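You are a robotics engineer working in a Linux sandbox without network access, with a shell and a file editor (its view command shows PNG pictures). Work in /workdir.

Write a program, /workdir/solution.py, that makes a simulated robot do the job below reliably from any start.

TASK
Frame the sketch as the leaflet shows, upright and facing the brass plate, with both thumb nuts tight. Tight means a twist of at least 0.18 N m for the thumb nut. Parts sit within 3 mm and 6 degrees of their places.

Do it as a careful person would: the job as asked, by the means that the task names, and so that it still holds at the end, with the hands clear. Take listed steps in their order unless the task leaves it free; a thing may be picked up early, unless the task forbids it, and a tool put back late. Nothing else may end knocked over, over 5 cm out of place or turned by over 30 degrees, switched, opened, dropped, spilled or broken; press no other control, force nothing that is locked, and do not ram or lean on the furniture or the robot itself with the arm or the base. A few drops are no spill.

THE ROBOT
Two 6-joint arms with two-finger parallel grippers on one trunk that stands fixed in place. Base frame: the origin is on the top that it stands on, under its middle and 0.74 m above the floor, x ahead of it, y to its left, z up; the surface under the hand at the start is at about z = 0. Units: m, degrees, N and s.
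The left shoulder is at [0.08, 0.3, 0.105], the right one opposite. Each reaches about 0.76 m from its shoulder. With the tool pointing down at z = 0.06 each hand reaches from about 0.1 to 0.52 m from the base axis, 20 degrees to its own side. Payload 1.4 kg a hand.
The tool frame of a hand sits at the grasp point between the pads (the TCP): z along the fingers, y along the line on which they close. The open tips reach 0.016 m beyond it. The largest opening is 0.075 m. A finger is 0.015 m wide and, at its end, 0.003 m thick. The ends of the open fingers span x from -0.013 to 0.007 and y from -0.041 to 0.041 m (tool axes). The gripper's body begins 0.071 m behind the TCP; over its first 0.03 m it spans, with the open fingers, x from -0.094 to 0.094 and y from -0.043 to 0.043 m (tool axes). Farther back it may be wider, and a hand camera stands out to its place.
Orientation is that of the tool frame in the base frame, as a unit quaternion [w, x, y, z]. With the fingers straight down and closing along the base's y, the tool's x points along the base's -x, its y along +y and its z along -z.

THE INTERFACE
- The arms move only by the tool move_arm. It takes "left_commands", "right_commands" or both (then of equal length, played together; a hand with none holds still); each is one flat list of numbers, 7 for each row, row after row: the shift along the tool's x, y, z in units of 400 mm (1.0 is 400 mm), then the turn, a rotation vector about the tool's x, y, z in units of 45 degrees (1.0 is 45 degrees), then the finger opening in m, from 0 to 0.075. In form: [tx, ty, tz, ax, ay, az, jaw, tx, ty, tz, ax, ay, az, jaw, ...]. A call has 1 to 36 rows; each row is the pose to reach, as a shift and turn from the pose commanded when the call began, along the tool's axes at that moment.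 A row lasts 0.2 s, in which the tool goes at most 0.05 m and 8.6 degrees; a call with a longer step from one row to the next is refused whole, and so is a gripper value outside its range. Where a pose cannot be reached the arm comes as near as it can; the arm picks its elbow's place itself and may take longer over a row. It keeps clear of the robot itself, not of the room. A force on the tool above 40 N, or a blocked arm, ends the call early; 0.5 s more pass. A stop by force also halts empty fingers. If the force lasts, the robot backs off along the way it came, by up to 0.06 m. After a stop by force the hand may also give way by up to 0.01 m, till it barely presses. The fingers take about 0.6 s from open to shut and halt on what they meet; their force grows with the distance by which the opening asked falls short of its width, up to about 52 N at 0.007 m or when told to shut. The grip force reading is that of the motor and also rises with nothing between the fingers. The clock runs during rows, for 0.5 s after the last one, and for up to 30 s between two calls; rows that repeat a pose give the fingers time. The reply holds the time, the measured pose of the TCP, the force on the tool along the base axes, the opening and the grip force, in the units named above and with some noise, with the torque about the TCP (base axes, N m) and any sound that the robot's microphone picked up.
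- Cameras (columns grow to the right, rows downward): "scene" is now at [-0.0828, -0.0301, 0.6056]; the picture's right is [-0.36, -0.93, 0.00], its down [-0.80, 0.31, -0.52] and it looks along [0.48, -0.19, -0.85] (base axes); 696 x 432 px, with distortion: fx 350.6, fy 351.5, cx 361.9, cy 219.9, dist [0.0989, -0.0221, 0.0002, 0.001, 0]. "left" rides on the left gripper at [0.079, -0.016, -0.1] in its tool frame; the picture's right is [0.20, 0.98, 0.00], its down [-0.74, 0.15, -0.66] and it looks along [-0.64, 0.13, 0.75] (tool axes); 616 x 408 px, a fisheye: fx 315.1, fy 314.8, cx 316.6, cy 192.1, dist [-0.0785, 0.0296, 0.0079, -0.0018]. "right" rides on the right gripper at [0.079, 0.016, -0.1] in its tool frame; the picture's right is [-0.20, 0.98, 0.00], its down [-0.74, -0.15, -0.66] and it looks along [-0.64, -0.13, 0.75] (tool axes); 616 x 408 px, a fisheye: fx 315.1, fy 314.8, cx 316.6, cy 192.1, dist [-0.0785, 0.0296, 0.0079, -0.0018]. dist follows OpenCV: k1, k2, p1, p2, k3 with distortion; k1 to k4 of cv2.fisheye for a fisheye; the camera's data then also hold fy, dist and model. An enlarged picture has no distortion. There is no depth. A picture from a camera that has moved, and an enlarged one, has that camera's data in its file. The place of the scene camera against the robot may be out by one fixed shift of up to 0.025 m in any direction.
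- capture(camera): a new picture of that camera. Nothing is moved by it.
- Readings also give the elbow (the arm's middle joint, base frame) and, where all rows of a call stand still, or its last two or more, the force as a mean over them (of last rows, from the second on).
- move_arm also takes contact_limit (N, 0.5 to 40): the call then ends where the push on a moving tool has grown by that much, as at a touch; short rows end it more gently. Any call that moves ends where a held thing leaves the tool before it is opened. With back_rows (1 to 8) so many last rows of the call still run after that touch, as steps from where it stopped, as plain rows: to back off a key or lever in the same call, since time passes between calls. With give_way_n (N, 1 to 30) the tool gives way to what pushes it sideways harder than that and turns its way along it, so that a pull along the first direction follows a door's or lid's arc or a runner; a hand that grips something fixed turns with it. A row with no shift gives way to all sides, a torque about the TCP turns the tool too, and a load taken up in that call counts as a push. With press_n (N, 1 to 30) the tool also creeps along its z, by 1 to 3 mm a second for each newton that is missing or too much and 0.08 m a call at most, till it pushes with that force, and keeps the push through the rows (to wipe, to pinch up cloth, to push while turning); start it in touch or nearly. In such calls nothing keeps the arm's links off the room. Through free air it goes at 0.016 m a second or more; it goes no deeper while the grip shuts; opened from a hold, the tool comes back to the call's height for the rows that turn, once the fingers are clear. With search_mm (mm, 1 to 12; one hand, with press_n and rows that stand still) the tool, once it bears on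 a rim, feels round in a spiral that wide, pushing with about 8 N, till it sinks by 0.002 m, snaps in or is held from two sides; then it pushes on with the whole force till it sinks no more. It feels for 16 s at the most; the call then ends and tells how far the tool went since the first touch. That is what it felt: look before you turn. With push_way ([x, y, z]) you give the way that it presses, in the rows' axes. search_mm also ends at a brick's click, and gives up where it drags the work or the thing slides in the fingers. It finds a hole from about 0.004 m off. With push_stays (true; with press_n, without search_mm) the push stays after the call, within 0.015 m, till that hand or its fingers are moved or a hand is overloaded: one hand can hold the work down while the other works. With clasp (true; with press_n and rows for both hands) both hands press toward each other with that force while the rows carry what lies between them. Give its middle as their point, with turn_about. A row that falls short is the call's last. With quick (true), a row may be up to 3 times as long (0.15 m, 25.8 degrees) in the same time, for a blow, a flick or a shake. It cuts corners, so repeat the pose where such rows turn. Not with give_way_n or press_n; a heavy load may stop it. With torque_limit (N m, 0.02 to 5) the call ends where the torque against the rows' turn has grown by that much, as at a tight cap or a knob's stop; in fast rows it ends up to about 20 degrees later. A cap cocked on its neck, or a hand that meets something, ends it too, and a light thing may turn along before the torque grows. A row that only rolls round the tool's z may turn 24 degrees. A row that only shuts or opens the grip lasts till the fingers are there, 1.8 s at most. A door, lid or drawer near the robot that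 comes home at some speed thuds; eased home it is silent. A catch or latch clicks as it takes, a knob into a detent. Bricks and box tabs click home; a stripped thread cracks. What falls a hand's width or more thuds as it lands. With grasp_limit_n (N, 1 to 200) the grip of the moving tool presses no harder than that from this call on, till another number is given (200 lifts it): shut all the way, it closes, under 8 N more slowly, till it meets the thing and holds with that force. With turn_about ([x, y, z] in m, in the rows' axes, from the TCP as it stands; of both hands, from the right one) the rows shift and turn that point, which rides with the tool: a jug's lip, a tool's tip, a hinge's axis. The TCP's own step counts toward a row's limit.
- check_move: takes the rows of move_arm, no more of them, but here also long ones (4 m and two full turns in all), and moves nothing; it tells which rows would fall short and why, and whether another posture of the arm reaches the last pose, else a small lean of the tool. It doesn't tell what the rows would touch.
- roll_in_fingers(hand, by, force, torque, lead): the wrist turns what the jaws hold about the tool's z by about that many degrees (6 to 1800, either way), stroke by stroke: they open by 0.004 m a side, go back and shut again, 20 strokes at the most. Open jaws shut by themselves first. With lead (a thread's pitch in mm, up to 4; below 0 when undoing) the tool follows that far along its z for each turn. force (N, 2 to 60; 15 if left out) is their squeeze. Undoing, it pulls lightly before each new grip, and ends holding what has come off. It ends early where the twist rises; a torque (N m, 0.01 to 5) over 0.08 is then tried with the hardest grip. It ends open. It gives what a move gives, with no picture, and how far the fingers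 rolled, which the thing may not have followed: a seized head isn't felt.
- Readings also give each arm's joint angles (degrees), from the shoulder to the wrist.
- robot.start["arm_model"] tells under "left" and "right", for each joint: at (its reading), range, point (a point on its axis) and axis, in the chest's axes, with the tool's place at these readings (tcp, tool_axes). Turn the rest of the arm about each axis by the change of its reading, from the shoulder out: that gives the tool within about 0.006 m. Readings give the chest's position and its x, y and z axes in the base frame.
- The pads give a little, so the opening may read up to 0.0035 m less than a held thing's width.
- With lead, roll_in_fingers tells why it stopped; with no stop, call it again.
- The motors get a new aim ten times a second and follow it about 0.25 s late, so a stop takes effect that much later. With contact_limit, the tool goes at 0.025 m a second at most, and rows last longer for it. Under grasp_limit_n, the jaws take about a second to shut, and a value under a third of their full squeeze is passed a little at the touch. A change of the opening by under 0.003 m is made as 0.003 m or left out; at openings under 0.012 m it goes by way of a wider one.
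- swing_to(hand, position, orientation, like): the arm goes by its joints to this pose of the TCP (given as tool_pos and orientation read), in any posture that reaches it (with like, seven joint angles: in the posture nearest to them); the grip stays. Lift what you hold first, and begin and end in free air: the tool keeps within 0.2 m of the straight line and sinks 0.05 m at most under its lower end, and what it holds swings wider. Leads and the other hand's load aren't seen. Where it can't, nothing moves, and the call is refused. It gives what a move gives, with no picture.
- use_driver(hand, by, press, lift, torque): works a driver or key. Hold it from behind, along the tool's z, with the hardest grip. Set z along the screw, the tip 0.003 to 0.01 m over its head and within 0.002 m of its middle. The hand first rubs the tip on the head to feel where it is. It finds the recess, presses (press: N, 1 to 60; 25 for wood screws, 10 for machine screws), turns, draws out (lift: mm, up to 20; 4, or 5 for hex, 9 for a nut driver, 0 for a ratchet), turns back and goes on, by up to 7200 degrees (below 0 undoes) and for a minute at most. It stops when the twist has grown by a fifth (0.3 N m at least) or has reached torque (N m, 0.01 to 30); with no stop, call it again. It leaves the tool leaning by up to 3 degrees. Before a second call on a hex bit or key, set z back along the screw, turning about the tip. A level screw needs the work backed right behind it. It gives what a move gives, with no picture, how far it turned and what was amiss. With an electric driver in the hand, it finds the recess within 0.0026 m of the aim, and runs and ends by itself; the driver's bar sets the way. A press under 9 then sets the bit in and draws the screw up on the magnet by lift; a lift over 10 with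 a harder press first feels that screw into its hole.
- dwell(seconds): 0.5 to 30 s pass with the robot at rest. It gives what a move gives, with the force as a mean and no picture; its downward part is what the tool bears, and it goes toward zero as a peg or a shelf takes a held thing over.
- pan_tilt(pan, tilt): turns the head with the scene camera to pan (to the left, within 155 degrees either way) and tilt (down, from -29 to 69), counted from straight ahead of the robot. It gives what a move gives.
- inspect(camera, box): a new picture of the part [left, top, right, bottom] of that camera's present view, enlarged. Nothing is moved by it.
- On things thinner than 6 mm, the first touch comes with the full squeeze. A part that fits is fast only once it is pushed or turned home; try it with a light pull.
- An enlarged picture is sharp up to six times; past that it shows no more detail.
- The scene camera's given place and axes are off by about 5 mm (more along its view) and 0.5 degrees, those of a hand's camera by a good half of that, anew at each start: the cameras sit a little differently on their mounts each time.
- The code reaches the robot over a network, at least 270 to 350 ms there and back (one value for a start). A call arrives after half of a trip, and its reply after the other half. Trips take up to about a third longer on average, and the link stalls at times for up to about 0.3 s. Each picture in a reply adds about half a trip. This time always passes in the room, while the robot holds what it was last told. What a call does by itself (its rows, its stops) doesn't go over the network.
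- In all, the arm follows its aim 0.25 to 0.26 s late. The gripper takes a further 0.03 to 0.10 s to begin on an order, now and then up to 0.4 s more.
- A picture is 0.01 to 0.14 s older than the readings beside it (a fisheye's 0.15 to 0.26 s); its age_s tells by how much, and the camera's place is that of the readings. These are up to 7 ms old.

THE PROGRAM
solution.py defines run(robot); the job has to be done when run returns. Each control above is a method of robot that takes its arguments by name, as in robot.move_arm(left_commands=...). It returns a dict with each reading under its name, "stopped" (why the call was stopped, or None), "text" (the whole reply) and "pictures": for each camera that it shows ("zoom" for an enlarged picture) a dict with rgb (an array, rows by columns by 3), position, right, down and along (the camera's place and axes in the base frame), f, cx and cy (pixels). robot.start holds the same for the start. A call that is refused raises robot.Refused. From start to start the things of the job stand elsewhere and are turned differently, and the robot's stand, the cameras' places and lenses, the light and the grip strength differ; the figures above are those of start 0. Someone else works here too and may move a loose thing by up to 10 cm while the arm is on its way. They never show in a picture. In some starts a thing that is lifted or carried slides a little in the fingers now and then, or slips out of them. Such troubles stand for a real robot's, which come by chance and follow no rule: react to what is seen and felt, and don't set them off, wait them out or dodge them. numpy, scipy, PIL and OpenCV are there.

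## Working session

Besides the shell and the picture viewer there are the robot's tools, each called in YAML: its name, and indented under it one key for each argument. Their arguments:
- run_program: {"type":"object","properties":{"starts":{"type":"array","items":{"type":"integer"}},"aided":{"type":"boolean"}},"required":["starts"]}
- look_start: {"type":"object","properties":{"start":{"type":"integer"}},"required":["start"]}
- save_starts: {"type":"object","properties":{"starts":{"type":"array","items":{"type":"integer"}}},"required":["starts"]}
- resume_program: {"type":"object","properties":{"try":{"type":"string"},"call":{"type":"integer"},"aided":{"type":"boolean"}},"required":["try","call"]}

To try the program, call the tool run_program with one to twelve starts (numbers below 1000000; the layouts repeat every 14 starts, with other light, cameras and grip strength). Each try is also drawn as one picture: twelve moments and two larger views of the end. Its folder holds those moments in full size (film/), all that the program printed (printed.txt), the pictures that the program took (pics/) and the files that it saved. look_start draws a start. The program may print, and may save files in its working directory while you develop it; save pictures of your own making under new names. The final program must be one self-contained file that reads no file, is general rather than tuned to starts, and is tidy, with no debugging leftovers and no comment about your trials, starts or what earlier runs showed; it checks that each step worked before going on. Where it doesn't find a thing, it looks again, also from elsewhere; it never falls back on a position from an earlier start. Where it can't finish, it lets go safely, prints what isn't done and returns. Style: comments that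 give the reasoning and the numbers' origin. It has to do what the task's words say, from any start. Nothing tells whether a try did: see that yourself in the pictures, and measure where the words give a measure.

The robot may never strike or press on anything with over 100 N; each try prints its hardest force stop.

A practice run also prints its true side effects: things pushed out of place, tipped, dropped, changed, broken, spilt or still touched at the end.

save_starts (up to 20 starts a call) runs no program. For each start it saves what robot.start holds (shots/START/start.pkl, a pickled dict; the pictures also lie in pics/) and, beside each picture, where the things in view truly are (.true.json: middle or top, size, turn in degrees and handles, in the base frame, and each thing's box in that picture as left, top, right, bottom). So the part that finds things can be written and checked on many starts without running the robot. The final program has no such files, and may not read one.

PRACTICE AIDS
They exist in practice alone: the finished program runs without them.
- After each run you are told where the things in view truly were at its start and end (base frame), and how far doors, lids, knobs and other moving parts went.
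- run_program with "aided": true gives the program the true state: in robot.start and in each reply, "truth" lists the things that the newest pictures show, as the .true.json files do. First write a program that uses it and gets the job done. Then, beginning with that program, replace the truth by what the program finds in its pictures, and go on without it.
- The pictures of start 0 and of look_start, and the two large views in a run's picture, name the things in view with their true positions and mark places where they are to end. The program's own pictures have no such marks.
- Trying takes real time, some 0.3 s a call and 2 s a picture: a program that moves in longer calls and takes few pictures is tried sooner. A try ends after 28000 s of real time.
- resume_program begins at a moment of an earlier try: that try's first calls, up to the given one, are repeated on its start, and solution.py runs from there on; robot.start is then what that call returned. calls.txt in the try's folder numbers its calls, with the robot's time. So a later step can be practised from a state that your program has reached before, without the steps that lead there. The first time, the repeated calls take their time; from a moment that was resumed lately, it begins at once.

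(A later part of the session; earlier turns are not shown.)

run_program:
  starts: [151,152,153,154,155,156,157,158,159,160]
  aided: true

```text
start 151: the program ran to its end; ended at 1966 s after 1128 calls; force stops 0; side effects: fr rail was dropped, not set down; fr nut1 was dropped, not set down; fr nut0 was dropped, not set down; picture: runs/058_start151/film.png
truly, at the start (base frame, m): frame base middle [0.38, -0.451, 0.073], turned -102.0 degrees; frame side middle [0.249, -0.407, 0.051], turned 87.0 degrees; frame side middle [0.171, -0.445, 0.051], turned 64.0 degrees; ball and cone sketch middle [0.415, -0.197, 0.053], turned -107.0 degrees; window mount middle [0.382, -0.186, 0.053], turned -107.0 degrees; acrylic pane middle [0.344, -0.175, 0.053], turned -107.0 degrees; top rail middle [0.131, -0.124, 0.007], turned 21.0 degrees; thumb nut middle [0.216, -0.243, 0.009], turned 114.0 degrees; thumb nut middle [0.27, -0.493, 0.009], turned 30.0 degrees; manikin thigh middle [0.351, 0.325, 0.05], turned -90.0 degrees; manikin chest middle [0.351, 0.21, 0.05], turned -90.0 degrees; manikin shin middle [0.288, 0.325, 0.05], turned -90.0 degrees; manikin forearm middle [0.281, 0.247, 0.052], turned -90.0 degrees; peg board middle [0.283, 0.25, 0.021], turned -90.0 degrees; manikin forearm middle [0.281, 0.177, 0.052], turned -90.0 degrees; manikin upper arm middle [0.213, 0.213, 0.033], turned -90.0 degrees
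truly, at the end (base frame, m): frame base middle [0.259, -0.076, 0.073], turned -111.0 degrees; frame side middle [0.286, -0.005, 0.067], turned 70.0 degrees; frame side middle [0.231, -0.147, 0.067], turned -112.0 degrees; ball and cone sketch middle [0.269, -0.081, 0.068], turned -111.0 degrees; window mount middle [0.258, -0.077, 0.068], turned -111.0 degrees; acrylic pane middle [0.248, -0.072, 0.068], turned -111.0 degrees; top rail middle [0.258, -0.077, 0.125], turned 69.0 degrees; thumb nut middle [0.23, -0.15, 0.141], turned 98.0 degrees; thumb nut middle [0.287, -0.002, 0.141], turned 156.0 degrees; manikin thigh middle [0.351, 0.325, 0.05], turned -90.0 degrees; manikin chest middle [0.351, 0.21, 0.05], turned -90.0 degrees; manikin shin middle [0.288, 0.325, 0.05], turned -90.0 degrees; manikin forearm middle [0.281, 0.247, 0.052], turned -90.0 degrees; peg board middle [0.283, 0.25, 0.021], turned -90.0 degrees; manikin forearm middle [0.281, 0.177, 0.052], turned -90.0 degrees; manikin upper arm middle [0.213, 0.213, 0.033], turned -90.0 degrees

start 152: the program ran to its end; ended at 1516 s after 686 calls; force stops 0; side effects: none; picture: runs/058_start152/film.png
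truly, at the start (base frame, m): frame base middle [0.201, -0.204, 0.073], turned -89.0 degrees; frame side middle [0.221, -0.051, 0.051], turned 113.0 degrees; frame side middle [0.108, -0.141, 0.051], turned -176.0 degrees; ball and cone sketch middle [0.377, -0.148, 0.053], turned -93.0 degrees; window mount middle [0.337, -0.147, 0.053], turned -93.0 degrees; acrylic pane middle [0.297, -0.145, 0.053], turned -93.0 degrees; top rail middle [0.168, 0.085, 0.007], turned 21.0 degrees; thumb nut middle [0.356, -0.273, 0.009], turned -49.0 degrees; thumb nut middle [0.26, -0.418, 0.009], turned 142.0 degrees; manikin chest middle [0.301, 0.26, 0.05], turned -90.0 degrees; manikin thigh middle [0.301, 0.375, 0.05], turned -90.0 degrees; manikin forearm middle [0.231, 0.297, 0.052], turned -90.0 degrees; manikin shin middle [0.238, 0.375, 0.05], turned -90.0 degrees; manikin forearm middle [0.231, 0.227, 0.052], turned -90.0 degrees; sheet rack middle [0.335, -0.147, 0.012], turned -93.0 degrees; peg board middle [0.233, 0.3, 0.021], turned -90.0 degrees
truly, at the end (base frame, m): frame base middle [0.209, -0.084, 0.073], turned -89.0 degrees; frame side middle [0.208, -0.008, 0.067], turned 92.0 degrees; frame side middle [0.209, -0.16, 0.067], turned -90.0 degrees; ball and cone sketch middle [0.22, -0.085, 0.068], turned -89.0 degrees; window mount middle [0.209, -0.084, 0.068], turned -89.0 degrees; acrylic pane middle [0.197, -0.084, 0.068], turned -89.0 degrees; top rail middle [0.208, -0.084, 0.125], turned 91.0 degrees; thumb nut middle [0.267, -0.188, 0.009], turned -14.0 degrees; thumb nut middle [0.208, -0.005, 0.141], turned -25.0 degrees; manikin shin middle [0.238, 0.605, 0.05], turned -90.0 degrees; manikin shin middle [0.238, 0.375, 0.05], turned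 -90.0 degrees; sheet rack middle [0.337, -0.147, 0.012], turned -92.0 degrees; manikin stand middle [0.2, 0.49, 0.086], turned -90.0 degrees; manikin thigh middle [0.301, 0.605, 0.05], turned -90.0 degrees; manikin thigh middle [0.301, 0.375, 0.05], turned -90.0 degrees; manikin forearm middle [0.231, 0.297, 0.052], turned -90.0 degrees

start 153: the program ran to its end; ended at 1561 s after 702 calls; force stops 0; side effects: none; picture: runs/058_start153/film.png
truly, at the start (base frame, m): frame base middle [0.19, -0.1, 0.073], turned -99.0 degrees; frame side middle [0.329, -0.316, 0.051], turned -21.0 degrees; frame side middle [0.389, -0.367, 0.051], turned -34.0 degrees; ball and cone sketch middle [0.384, -0.115, 0.053], turned -73.0 degrees; window mount middle [0.346, -0.126, 0.053], turned -73.0 degrees; acrylic pane middle [0.308, -0.138, 0.053], turned -73.0 degrees; top rail middle [0.247, 0.132, 0.007], turned 163.0 degrees; thumb nut middle [0.1, -0.073, 0.009], turned 51.0 degrees; thumb nut middle [0.281, -0.276, 0.009], turned 174.0 degrees; manikin chest middle [0.301, 0.36, 0.05], turned -90.0 degrees; framing leaflet middle [0.552, -0.213, 0.133], turned -88.0 degrees; manikin forearm middle [0.231, 0.327, 0.052], turned -90.0 degrees; manikin forearm middle [0.231, 0.397, 0.052], turned -90.0 degrees; sheet rack middle [0.344, -0.127, 0.012], turned -73.0 degrees; manikin thigh middle [0.301, 0.475, 0.05], turned -90.0 degrees; peg board middle [0.233, 0.4, 0.021], turned -90.0 degrees
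truly, at the end (base frame, m): frame base middle [0.202, -0.042, 0.073], turned -97.0 degrees; frame side middle [0.211, 0.033, 0.067], turned 83.0 degrees; frame side middle [0.192, -0.117, 0.067], turned -97.0 degrees; ball and cone sketch middle [0.213, -0.043, 0.068], turned -97.0 degrees; window mount middle [0.201, -0.041, 0.068], turned -97.0 degrees; acrylic pane middle [0.19, -0.041, 0.068], turned -97.0 degrees; top rail middle [0.202, -0.041, 0.125], turned -97.0 degrees; thumb nut middle [0.211, 0.037, 0.141], turned 31.0 degrees; thumb nut middle [0.263, -0.097, 0.009], turned -123.0 degrees; manikin shin middle [0.238, 0.475, 0.05], turned -90.0 degrees; manikin thigh middle [0.301, 0.475, 0.05], turned -90.0 degrees; manikin forearm middle [0.231, 0.397, 0.052], turned -90.0 degrees; sheet rack middle [0.345, -0.127, 0.012], turned -73.0 degrees; manikin upper arm middle [0.163, 0.363, 0.033], turned -90.0 degrees; manikin stand middle [0.2, 0.59, 0.086], turned -90.0 degrees; peg board middle [0.233, 0.4, 0.021], turned -90.0 degrees

start 154: the program ran to its end; ended at 1690 s after 838 calls; force stops 0; side effects: none; picture: runs/058_start154/film.png
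truly, at the start (base frame, m): frame base middle [0.248, -0.14, 0.073], turned -89.0 degrees; frame side middle [0.163, -0.452, 0.051], turned -73.0 degrees; frame side middle [0.151, -0.144, 0.018], turned 126.0 degrees; ball and cone sketch middle [0.419, -0.072, 0.053], turned -84.0 degrees; window mount middle [0.379, -0.076, 0.053], turned -84.0 degrees; acrylic pane middle [0.34, -0.08, 0.053], turned -84.0 degrees; top rail middle [0.186, 0.103, 0.007], turned -9.0 degrees; thumb nut middle [0.113, -0.113, 0.009], turned -145.0 degrees; thumb nut middle [0.361, -0.305, 0.009], turned 15.0 degrees; manikin chest middle [0.351, 0.31, 0.05], turned -90.0 degrees; manikin forearm middle [0.281, 0.277, 0.052], turned -90.0 degrees; manikin forearm middle [0.281, 0.347, 0.052], turned -90.0 degrees; manikin thigh middle [0.351, 0.425, 0.05], turned -90.0 degrees; peg board middle [0.283, 0.35, 0.021], turned -90.0 degrees; manikin shin middle [0.288, 0.425, 0.05], turned -90.0 degrees; manikin upper arm middle [0.213, 0.313, 0.033], turned -90.0 degrees
truly, at the end (base frame, m): frame base middle [0.205, -0.083, 0.073], turned -102.0 degrees; frame side middle [0.221, -0.008, 0.067], turned 78.0 degrees; frame side middle [0.19, -0.157, 0.067], turned -102.0 degrees; ball and cone sketch middle [0.217, -0.084, 0.068], turned -102.0 degrees; window mount middle [0.206, -0.082, 0.068], turned -102.0 degrees; acrylic pane middle [0.195, -0.08, 0.068], turned -102.0 degrees; top rail middle [0.206, -0.082, 0.125], turned 78.0 degrees; thumb nut middle [0.189, -0.16, 0.141], turned 125.0 degrees; thumb nut middle [0.222, -0.005, 0.141], turned 31.0 degrees; manikin chest middle [0.351, 0.31, 0.05], turned -90.0 degrees; manikin forearm middle [0.281, 0.277, 0.052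], turned -90.0 degrees; manikin forearm middle [0.281, 0.347, 0.052], turned -90.0 degrees; manikin thigh middle [0.351, 0.425, 0.05], turned -90.0 degrees; peg board middle [0.283, 0.35, 0.021], turned -90.0 degrees; manikin shin middle [0.288, 0.425, 0.05], turned -90.0 degrees; manikin upper arm middle [0.213, 0.313, 0.033], turned -90.0 degrees

start 155: the program ran to its end; ended at 1030 s after 529 calls; force stops 0; side effects: none; picture: runs/058_start155/film.png
truly, at the start (base frame, m): frame base middle [0.252, -0.126, 0.073], turned -91.0 degrees; frame side middle [0.225, -0.462, 0.051], turned -70.0 degrees; frame side middle [0.159, -0.19, 0.051], turned 119.0 degrees; ball and cone sketch middle [0.41, -0.13, 0.053], turned -90.0 degrees; window mount middle [0.37, -0.13, 0.053], turned -90.0 degrees; acrylic pane middle [0.33, -0.13, 0.053], turned -90.0 degrees; top rail middle [0.246, 0.094, 0.007], turned 103.0 degrees; thumb nut middle [0.428, -0.281, 0.009], turned -163.0 degrees; thumb nut middle [0.285, -0.401, 0.009], turned -113.0 degrees; manikin chest middle [0.351, 0.31, 0.05], turned -90.0 degrees; manikin forearm middle [0.281, 0.277, 0.052], turned -90.0 degrees; manikin forearm middle [0.281, 0.347, 0.052], turned -90.0 degrees; sheet rack middle [0.368, -0.13, 0.012], turned -90.0 degrees; manikin thigh middle [0.351, 0.425, 0.05], turned -90.0 degrees; peg board middle [0.283, 0.35, 0.021], turned -90.0 degrees; manikin shin middle [0.288, 0.425, 0.05], turned -90.0 degrees
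truly, at the end (base frame, m): frame base middle [0.252, -0.126, 0.073], turned -91.0 degrees; frame side middle [0.253, -0.05, 0.067], turned 90.0 degrees; frame side middle [0.251, -0.202, 0.067], turned -92.0 degrees; ball and cone sketch middle [0.263, -0.126, 0.068], turned -91.0 degrees; window mount middle [0.253, -0.126, 0.068], turned -91.0 degrees; acrylic pane middle [0.241, -0.126, 0.068], turned -91.0 degrees; top rail middle [0.253, -0.127, 0.125], turned 89.0 degrees; thumb nut middle [0.428, -0.281, 0.009], turned -163.0 degrees; thumb nut middle [0.304, -0.187, 0.026], turned -66.0 degrees; manikin chest middle [0.351, 0.31, 0.05], turned -90.0 degrees; manikin forearm middle [0.281, 0.277, 0.052], turned -90.0 degrees; manikin forearm middle [0.281, 0.347, 0.052], turned -90.0 degrees; manikin thigh middle [0.351, 0.425, 0.05], turned -90.0 degrees; peg board middle [0.283, 0.35, 0.021], turned -90.0 degrees; manikin shin middle [0.288, 0.425, 0.05], turned -90.0 degrees; manikin upper arm middle [0.213, 0.313, 0.033], turned -90.0 degrees

start 156: the program ran to its end; ended at 2424 s after 1137 calls; force stops 0; side effects: none; picture: runs/058_start156/film.png
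truly, at the start (base frame, m): frame base middle [0.167, -0.143, 0.073], turned 97.0 degrees; frame side middle [0.201, -0.331, 0.051], turned 18.0 degrees; frame side middle [0.37, -0.305, 0.051], turned -101.0 degrees; ball and cone sketch middle [0.412, -0.08, 0.053], turned -99.0 degrees; window mount middle [0.372, -0.074, 0.053], turned -99.0 degrees; acrylic pane middle [0.333, -0.068, 0.053], turned -99.0 degrees; top rail middle [0.291, 0.148, 0.007], turned -23.0 degrees; thumb nut middle [0.332, -0.226, 0.009], turned 137.0 degrees; thumb nut middle [0.19, 0.019, 0.009], turned 31.0 degrees; manikin chest middle [0.351, 0.41, 0.05], turned -90.0 degrees; manikin forearm middle [0.281, 0.377, 0.052], turned -90.0 degrees; manikin forearm middle [0.281, 0.447, 0.052], turned -90.0 degrees; peg board middle [0.283, 0.45, 0.021], turned -90.0 degrees; manikin upper arm middle [0.213, 0.413, 0.033], turned -90.0 degrees; manikin thigh middle [0.351, 0.525, 0.05], turned -90.0 degrees; sheet rack middle [0.37, -0.074, 0.012], turned -99.0 degrees
truly, at the end (base frame, m): frame base middle [0.164, -0.063, 0.073], turned -150.0 degrees; frame side middle [0.098, -0.101, 0.067], turned -149.0 degrees; frame side middle [0.23, -0.025, 0.067], turned 30.0 degrees; ball and cone sketch middle [0.17, -0.072, 0.068], turned -150.0 degrees; window mount middle [0.165, -0.063, 0.068], turned -150.0 degrees; acrylic pane middle [0.159, -0.053, 0.068], turned -150.0 degrees; top rail middle [0.163, -0.063, 0.125], turned -150.0 degrees; thumb nut middle [0.096, -0.102, 0.141], turned -163.0 degrees; thumb nut middle [0.232, -0.023, 0.141], turned 17.0 degrees; manikin shin middle [0.288, 0.525, 0.05], turned -90.0 degrees; manikin forearm middle [0.281, 0.447, 0.052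], turned -90.0 degrees; manikin upper arm middle [0.213, 0.413, 0.033], turned -90.0 degrees; manikin forearm middle [0.281, 0.377, 0.052], turned -90.0 degrees; manikin thigh middle [0.351, 0.525, 0.05], turned -90.0 degrees; peg board middle [0.283, 0.45, 0.021], turned -90.0 degrees; manikin chest middle [0.351, 0.41, 0.05], turned -90.0 degrees

start 157: the program ran to its end; ended at 1673 s after 782 calls; force stops 0; side effects: none; picture: runs/058_start157/film.png
truly, at the start (base frame, m): frame base middle [0.219, -0.157, 0.073], turned -75.0 degrees; frame side middle [0.429, -0.372, 0.051], turned 50.0 degrees; frame side middle [0.234, -0.317, 0.051], turned 170.0 degrees; ball and cone sketch middle [0.427, -0.152, 0.053], turned -67.0 degrees; window mount middle [0.39, -0.168, 0.053], turned -67.0 degrees; acrylic pane middle [0.354, -0.183, 0.053], turned -67.0 degrees; top rail middle [0.264, 0.085, 0.007], turned -29.0 degrees; thumb nut middle [0.289, -0.428, 0.009], turned -125.0 degrees; thumb nut middle [0.333, -0.363, 0.009], turned -154.0 degrees; manikin chest middle [0.351, 0.31, 0.05], turned -90.0 degrees; manikin forearm middle [0.281, 0.277, 0.052], turned -90.0 degrees; manikin forearm middle [0.281, 0.347, 0.052], turned -90.0 degrees; manikin thigh middle [0.351, 0.425, 0.05], turned -90.0 degrees; peg board middle [0.283, 0.35, 0.021], turned -90.0 degrees; manikin shin middle [0.288, 0.425, 0.05], turned -90.0 degrees; sheet rack middle [0.388, -0.169, 0.012], turned -67.0 degrees
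truly, at the end (base frame, m): frame base middle [0.153, -0.023, 0.073], turned -121.0 degrees; frame side middle [0.192, 0.042, 0.067], turned 59.0 degrees; frame side middle [0.114, -0.089, 0.067], turned -121.0 degrees; ball and cone sketch middle [0.162, -0.03, 0.068], turned -121.0 degrees; window mount middle [0.153, -0.023, 0.068], turned -121.0 degrees; acrylic pane middle [0.144, -0.019, 0.068], turned -121.0 degrees; top rail middle [0.152, -0.023, 0.125], turned 59.0 degrees; thumb nut middle [0.194, 0.044, 0.141], turned -63.0 degrees; thumb nut middle [0.113, -0.091, 0.141], turned -110.0 degrees; manikin chest middle [0.351, 0.31, 0.05], turned -90.0 degrees; manikin forearm middle [0.281, 0.277, 0.052], turned -90.0 degrees; manikin forearm middle [0.281, 0.347, 0.052], turned -90.0 degrees; manikin thigh middle [0.351, 0.425, 0.05], turned -90.0 degrees; peg board middle [0.283, 0.35, 0.021], turned -90.0 degrees; manikin shin middle [0.288, 0.425, 0.05], turned -90.0 degrees; manikin upper arm middle [0.213, 0.313, 0.033], turned -90.0 degrees

start 158: the program ran to its end; ended at 907 s after 426 calls; force stops 0; side effects: none; picture: runs/058_start158/film.png
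truly, at the start (base frame, m): frame base middle [0.195, -0.215, 0.073], turned -91.0 degrees; frame side middle [0.004, -0.403, 0.051], turned -155.0 degrees; frame side middle [0.42, -0.218, 0.051], turned -141.0 degrees; ball and cone sketch middle [0.368, -0.342, 0.053], turned -89.0 degrees; window mount middle [0.328, -0.343, 0.053], turned -89.0 degrees; acrylic pane middle [0.288, -0.343, 0.053], turned -89.0 degrees; top rail middle [0.319, -0.024, 0.007], turned -65.0 degrees; thumb nut middle [0.282, -0.489, 0.009], turned 106.0 degrees; manikin thigh middle [0.351, 0.325, 0.05], turned -90.0 degrees; manikin chest middle [0.351, 0.21, 0.05], turned -90.0 degrees; manikin shin middle [0.288, 0.325, 0.05], turned -90.0 degrees; sheet rack middle [0.325, -0.343, 0.012], turned -89.0 degrees; manikin forearm middle [0.281, 0.247, 0.052], turned -90.0 degrees; peg board middle [0.283, 0.25, 0.021], turned -90.0 degrees; manikin forearm middle [0.281, 0.177, 0.052], turned -90.0 degrees; framing leaflet middle [0.589, -0.28, 0.133], turned -90.0 degrees
truly, at the end (base frame, m): frame base middle [0.166, -0.032, 0.073], turned -90.0 degrees; frame side middle [0.166, -0.108, 0.067], turned -91.0 degrees; frame side middle [0.166, 0.044, 0.067], turned 91.0 degrees; ball and cone sketch middle [0.177, -0.032, 0.068], turned -90.0 degrees; window mount middle [0.167, -0.032, 0.068], turned -90.0 degrees; acrylic pane middle [0.155, -0.033, 0.068], turned -90.0 degrees; top rail middle [0.239, -0.031, 0.007], turned -85.0 degrees; thumb nut middle [0.282, -0.489, 0.009], turned 106.0 degrees; thumb nut middle [0.177, -0.399, 0.009], turned -54.0 degrees; manikin shin middle [0.288, 0.555, 0.05], turned -90.0 degrees; manikin stand middle [0.25, 0.44, 0.086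], turned -90.0 degrees; manikin thigh middle [0.351, 0.555, 0.05], turned -90.0 degrees; manikin shin middle [0.288, 0.325, 0.05], turned -90.0 degrees; sheet rack middle [0.326, -0.343, 0.012], turned -89.0 degrees; peg board middle [0.283, 0.63, 0.021], turned -90.0 degrees; manikin thigh middle [0.351, 0.325, 0.05], turned -90.0 degrees

start 159: the program ran to its end; ended at 2647 s after 1188 calls; force stops 0; side effects: fr nut1 was dropped, not set down; fr rail was dropped, not set down; picture: runs/058_start159/film.png
truly, at the start (base frame, m): frame base middle [0.241, -0.283, 0.073], turned 177.0 degrees; frame side middle [0.33, -0.489, 0.051], turned 134.0 degrees; frame side middle [0.216, -0.111, 0.051], turned 35.0 degrees; ball and cone sketch middle [0.383, -0.116, 0.053], turned -81.0 degrees; window mount middle [0.343, -0.122, 0.053], turned -81.0 degrees; acrylic pane middle [0.304, -0.129, 0.053], turned -81.0 degrees; top rail middle [0.26, 0.055, 0.007], turned 3.0 degrees; thumb nut middle [0.421, -0.37, 0.009], turned 178.0 degrees; manikin chest middle [0.351, 0.31, 0.05], turned -90.0 degrees; manikin forearm middle [0.281, 0.277, 0.052], turned -90.0 degrees; manikin forearm middle [0.281, 0.347, 0.052], turned -90.0 degrees; manikin thigh middle [0.351, 0.425, 0.05], turned -90.0 degrees; peg board middle [0.283, 0.35, 0.021], turned -90.0 degrees; manikin shin middle [0.288, 0.425, 0.05], turned -90.0 degrees; manikin upper arm middle [0.213, 0.313, 0.033], turned -90.0 degrees; sheet rack middle [0.341, -0.122, 0.012], turned -81.0 degrees
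truly, at the end (base frame, m): frame base middle [0.187, -0.028, 0.073], turned -139.0 degrees; frame side middle [0.244, 0.022, 0.067], turned 40.0 degrees; frame side middle [0.13, -0.078, 0.067], turned -138.0 degrees; ball and cone sketch middle [0.194, -0.037, 0.068], turned -139.0 degrees; window mount middle [0.187, -0.028, 0.068], turned -139.0 degrees; acrylic pane middle [0.179, -0.02, 0.068], turned -139.0 degrees; top rail middle [0.187, -0.027, 0.125], turned 41.0 degrees; thumb nut middle [0.127, -0.08, 0.141], turned 25.0 degrees; thumb nut middle [0.246, 0.024, 0.141], turned -147.0 degrees; manikin chest middle [0.351, 0.31, 0.05], turned -90.0 degrees; manikin forearm middle [0.281, 0.277, 0.052], turned -90.0 degrees; manikin forearm middle [0.281, 0.347, 0.052], turned -90.0 degrees; manikin thigh middle [0.351, 0.425, 0.05], turned -90.0 degrees; peg board middle [0.283, 0.35, 0.021], turned -90.0 degrees; manikin shin middle [0.288, 0.425, 0.05], turned -90.0 degrees; manikin upper arm middle [0.213, 0.313, 0.033], turned -90.0 degrees

start 160: the program ran to its end; ended at 1763 s after 830 calls; force stops 0; side effects: none; picture: runs/058_start160/film.png
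truly, at the start (base frame, m): frame base middle [0.202, -0.179, 0.073], turned -87.0 degrees; frame side middle [0.219, -0.386, 0.051], turned 120.0 degrees; frame side middle [0.282, -0.356, 0.051], turned -87.0 degrees; ball and cone sketch middle [0.37, -0.124, 0.053], turned -93.0 degrees; window mount middle [0.33, -0.122, 0.053], turned -93.0 degrees; acrylic pane middle [0.29, -0.12, 0.053], turned -93.0 degrees; top rail middle [0.231, 0.046, 0.007], turned -162.0 degrees; thumb nut middle [0.363, -0.361, 0.009], turned 43.0 degrees; thumb nut middle [0.096, -0.126, 0.009], turned -74.0 degrees; manikin chest middle [0.301, 0.26, 0.05], turned -90.0 degrees; manikin thigh middle [0.301, 0.375, 0.05], turned -90.0 degrees; framing leaflet middle [0.551, -0.222, 0.133], turned -97.0 degrees; manikin forearm middle [0.231, 0.297, 0.052], turned -90.0 degrees; manikin shin middle [0.238, 0.375, 0.05], turned -90.0 degrees; manikin forearm middle [0.231, 0.227, 0.052], turned -90.0 degrees; peg board middle [0.233, 0.3, 0.021], turned -90.0 degrees
truly, at the end (base frame, m): frame base middle [0.189, -0.043, 0.073], turned -96.0 degrees; frame side middle [0.181, -0.118, 0.067], turned -96.0 degrees; frame side middle [0.197, 0.033, 0.067], turned 85.0 degrees; ball and cone sketch middle [0.201, -0.044, 0.068], turned -96.0 degrees; window mount middle [0.19, -0.042, 0.068], turned -96.0 degrees; acrylic pane middle [0.179, -0.041, 0.068], turned -96.0 degrees; top rail middle [0.19, -0.043, 0.125], turned -96.0 degrees; thumb nut middle [0.249, -0.134, 0.009], turned 98.0 degrees; thumb nut middle [0.198, 0.036, 0.141], turned -30.0 degrees; manikin shin middle [0.238, 0.605, 0.05], turned -90.0 degrees; manikin shin middle [0.238, 0.375, 0.05], turned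 -90.0 degrees; manikin stand middle [0.2, 0.49, 0.086], turned -90.0 degrees; manikin thigh middle [0.301, 0.605, 0.05], turned -90.0 degrees; manikin thigh middle [0.301, 0.375, 0.05], turned -90.0 degrees; sheet rack middle [0.328, -0.122, 0.012], turned -92.0 degrees; manikin forearm middle [0.231, 0.297, 0.052], turned -90.0 degrees
```

```bash
cd /workdir; dev/sm 058 110 26 | grep -v "move_arm | None.*right joints\|TROUBLE sabotage"
```

```text
== 058_start151: 25 154 279 340 373 402 434 530 736 869 998  [1128 1496s] R
      1 [103 240s] SABOTAGE top rail [124.  -27.8  40.5] [-1.2  0.5 75.2]
      1 [460 716s] SABOTAGE top rail [166.3 -56.5 153.1] [ 3.2  2.5 63.8]
      1 [579 798s] TROUBLE the thumb nut isn't where it was
      1 [639 838s] SABOTAGE thumb nut [ 258.4 -263.1  166.3] [  2.4   2.3 -51.6]
      1 [907 1146s] SABOTAGE thumb nut [ 211.2 -186.5  161.3] [-3.2  1.9 28.9]
      1 [1127 1495s] DONE
== 058_start152: 24 65 138 225 257 291 322 403 503 629  [686 1231s] RS
      1 [351 623s] SABOTAGE top rail [142.3  23.3 143.5] [  -0.3   -3.3 -123.2]
      1 [431 709s] SABOTAGE thumb nut [ 252.6 -192.1  172.4] [-0.   0.7 34.4]
      8 [635 1067s] TROUBLE the thumb nut is out of reach
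      1 [684 1228s] UNFINISHED too many setbacks
== 058_start153: 22 48 99 148 180 213 245 371 494 636  [702 1248s] RS
      1 [266 561s] SABOTAGE top rail [147.3  80.2 165. ] [ -10.5    6.5 -163.2]
      1 [301 598s] move_arm | stopped in row 8 (right hand): the held thing left the tool; the comma [0.1858, 0.1041, 
      1 [301 598s] TROUBLE stopped in row 8 (right hand): the held thing left the tool; the commanded pose is now the 
      1 [426 704s] SABOTAGE thumb nut [ 249.1 -105.2  168.4] [-1.1 -0.6 47. ]
      8 [644 1075s] TROUBLE the thumb nut is out of reach
      1 [700 1245s] UNFINISHED too many setbacks
== 058_start154: 24 65 152 208 244 276 309 462 500 652 689  [838 1301s] RS
      1 [403 620s] SABOTAGE top rail [199.4 -46.2 169.7] [  -4.    -2.1 -114.5]
      1 [837 1300s] DONE
== 058_start155: 26 33 141 244 275 318 360 447  [529 897s] RSS
      1 [382 658s] SABOTAGE top rail [134.3  25.  137.6] [ -4.6   0.3 103.9]
      1 [475 759s] SABOTAGE thumb nut [ 301.8 -184.6  146.1] [-1.6 -0.2 44.6]
      7 [498 801s] TROUBLE the thumb nut can't be put aside
      1 [528 895s] UNFINISHED too many setbacks
== 058_start156: 22 103 242 329 362 404 443 673 794 927 1004  [1137 1713s] R
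      1 [51 215s] SABOTAGE thumb nut [185.8  41.1  41.7] [ 0.2 -0.8 62.4]
      1 [474 966s] TROUBLE the top rail isn't where it was
      1 [581 1005s] SABOTAGE top rail [145.1  78.8 164.9] [8.2 1.2 3.7]
      1 [706 1132s] SABOTAGE thumb nut [ 304.1 -159.3  110.3] [ 0.9  0.7 21.9]
      1 [942 1454s] SABOTAGE thumb nut [ 246.6 -272.7   41.8] [ 79.2  79.6 -63. ]
      1 [1135 1711s] DONE
== 058_start157: 24 54 107 172 207 240 269 388 435 586 654  [782 1283s] RS
      1 [330 609s] SABOTAGE top rail [194.1  35.  175.4] [  -1.1    8.4 -169. ]
      1 [601 1014s] SABOTAGE thumb nut [ 177.8 -124.4  169.3] [ 3.3  1.7 30.3]
      1 [781 1281s] DONE
== 058_start158: 24 52 141 235 267 295 326  [426 757s] RSS
      1 [348 630s] SABOTAGE top rail [237.  -32.9 162.1] [ 0.2 -1.7 95. ]
      7 [376 667s] TROUBLE the top rail is out of reach
      1 [424 754s] UNFINISHED too many setbacks
== 058_start159: 24 136 221 283 313 344 409 534 760 918 1049  [1188 1797s] R
      1 [60 224s] SABOTAGE top rail [ 220.9 -316.6  183.6] [-4.4  3.3 24.8]
      1 [421 886s] SABOTAGE top rail [ 205.  -239.7  163.5] [-1.1 -1.5 43.7]
      1 [601 1004s] SABOTAGE thumb nut [243.8 -69.3 168.4] [ 0.1  1.4 35.8]
      1 [984 1541s] SABOTAGE thumb nut [ 204.3 -280.8   85.6] [  8.3   7.3 -81.1]
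      1 [1186 1795s] DONE
== 058_start160: 23 100 178 236 265 301 337 456 608 763  [830 1337s] RS
      1 [54 222s] SABOTAGE top rail [ 247.9 -340.8  188.2] [  10.8   -3.2 -166.9]
      1 [352 672s] SABOTAGE top rail [ 187.  -135.5  174.1] [ 0.1 -0.4 79. ]
      1 [360 686s] move_arm | stopped in row 36 (right hand): the held thing left the tool; the comm [0.2812, -0.3684,
      1 [360 686s] TROUBLE stopped in row 36 (right hand): the held thing left the tool; the commanded pose is now the
      1 [500 813s] SABOTAGE thumb nut [ 255.  -132.2  169.6] [-0.9  0.9 53. ]
      8 [772 1196s] TROUBLE the thumb nut is out of reach
      1 [828 1334s] UNFINISHED too many setbacks
```

```bash
cd /workdir; ls runs/058_start15[2358]/ck* runs/058_start160/ck* | tr '\n' ' '; cat dev/cand.py | head -20; dev/v 058_start152 3 420 film/11;  python - <<'EOF'
import sys; sys.path.insert(0,'/workdir/dev')
import cv2,glob; from viz import sheet
ims=[cv2.imread(f'/workdir/runs/058_start{k}/film.png')[600:,:,::-1] for k in (152,153,155,158)]
cv2.imwrite('/tmp/a.png',cv2.resize(__import__('numpy').vstack(ims)[:,:,::-1],None,fx=.85,fy=.85))
EOF
```

```text
runs/058_start152/ck_138_s2.pkl runs/058_start152/ck_225_s3.pkl runs/058_start152/ck_24_survey.pkl runs/058_start152/ck_257_s4.pkl runs/058_start152/ck_291_s5.pkl runs/058_start152/ck_322_s6.pkl runs/058_start152/ck_403_s7.pkl runs/058_start152/ck_503_s8.pkl runs/058_start152/ck_629_s9.pkl runs/058_start152/ck_65_s1.pkl runs/058_start153/ck_148_s3.pkl runs/058_start153/ck_180_s4.pkl runs/058_start153/ck_213_s5.pkl runs/058_start153/ck_22_survey.pkl runs/058_start153/ck_245_s6.pkl runs/058_start153/ck_371_s7.pkl runs/058_start153/ck_48_s1.pkl runs/058_start153/ck_494_s8.pkl runs/058_start153/ck_636_s9.pkl runs/058_start153/ck_99_s2.pkl runs/058_start155/ck_141_s2.pkl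 runs/058_start155/ck_244_s3.pkl runs/058_start155/ck_26_survey.pkl runs/058_start155/ck_275_s4.pkl runs/058_start155/ck_318_s5.pkl runs/058_start155/ck_33_s1.pkl runs/058_start155/ck_360_s6.pkl runs/058_start155/ck_447_s7.pkl runs/058_start158/ck_141_s2.pkl runs/058_start158/ck_235_s3.pkl runs/058_start158/ck_24_survey.pkl runs/058_start158/ck_267_s4.pkl runs/058_start158/ck_295_s5.pkl runs/058_start158/ck_326_s6.pkl runs/058_start158/ck_52_s1.pkl runs/058_start160/ck_100_s1.pkl runs/058_start160/ck_178_s2.pkl runs/058_start160/ck_236_s3.pkl runs/058_start160/ck_23_survey.pkl runs/058_start160/ck_265_s4.pkl runs/058_start160/ck_301_s5.pkl runs/058_start160/ck_337_s6.pkl runs/058_start160/ck_456_s7.pkl runs/058_start160/ck_608_s8.pkl runs/058_start160/ck_763_s9.pkl import sys,glob,json,pickle; sys.path.insert(0,'/workdir/dev')
from harness import *
main.log=lambda *a:None
RUNS={k:(f'028_start{k}' if k in(0,4,5,8) else f'029_start{k}') for k in range(14)}
def load(run):
    class R: start=None; Refused=Exception
    return restore(glob.glob(f'/workdir/runs/{run}/ck_*survey.pkl')[0],R)
def overviews(j,run):
    files=[f for f in sorted(glob.glob(f'/workdir/runs/{run}/pics/*.png')) if 'zoom' not in f and '/00' not in f[-16:-8].replace('/005','').replace('/006','').replace('/007','').replace('/008','').replace('/009','').replace('/004','')]
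    rows=[]
    for f in files:
        d=json.load(open(f[:-4]+'.json')); d['rgb']=cv2.imread(f)[:,:,::-1].copy(); rows.append((f,d))
    rows=rows[:7]; pics=[]; q0=j.arm.tool.q
    for i,(f,d) in enumerate(rows):
        r=d if 'right' in f else rows[i+1][1]
        j.arm.tool.q=inverse('right',given_pose(r)@inv(j.arm.camera.local))
        cam=j.arm.camera if 'right' in f else j.head
        j.snap=lambda c:Picture(d,c); j.measure=lambda *a:None
        pics.append(j.overview(cam))
    j.arm.tool.q=q0
1
```

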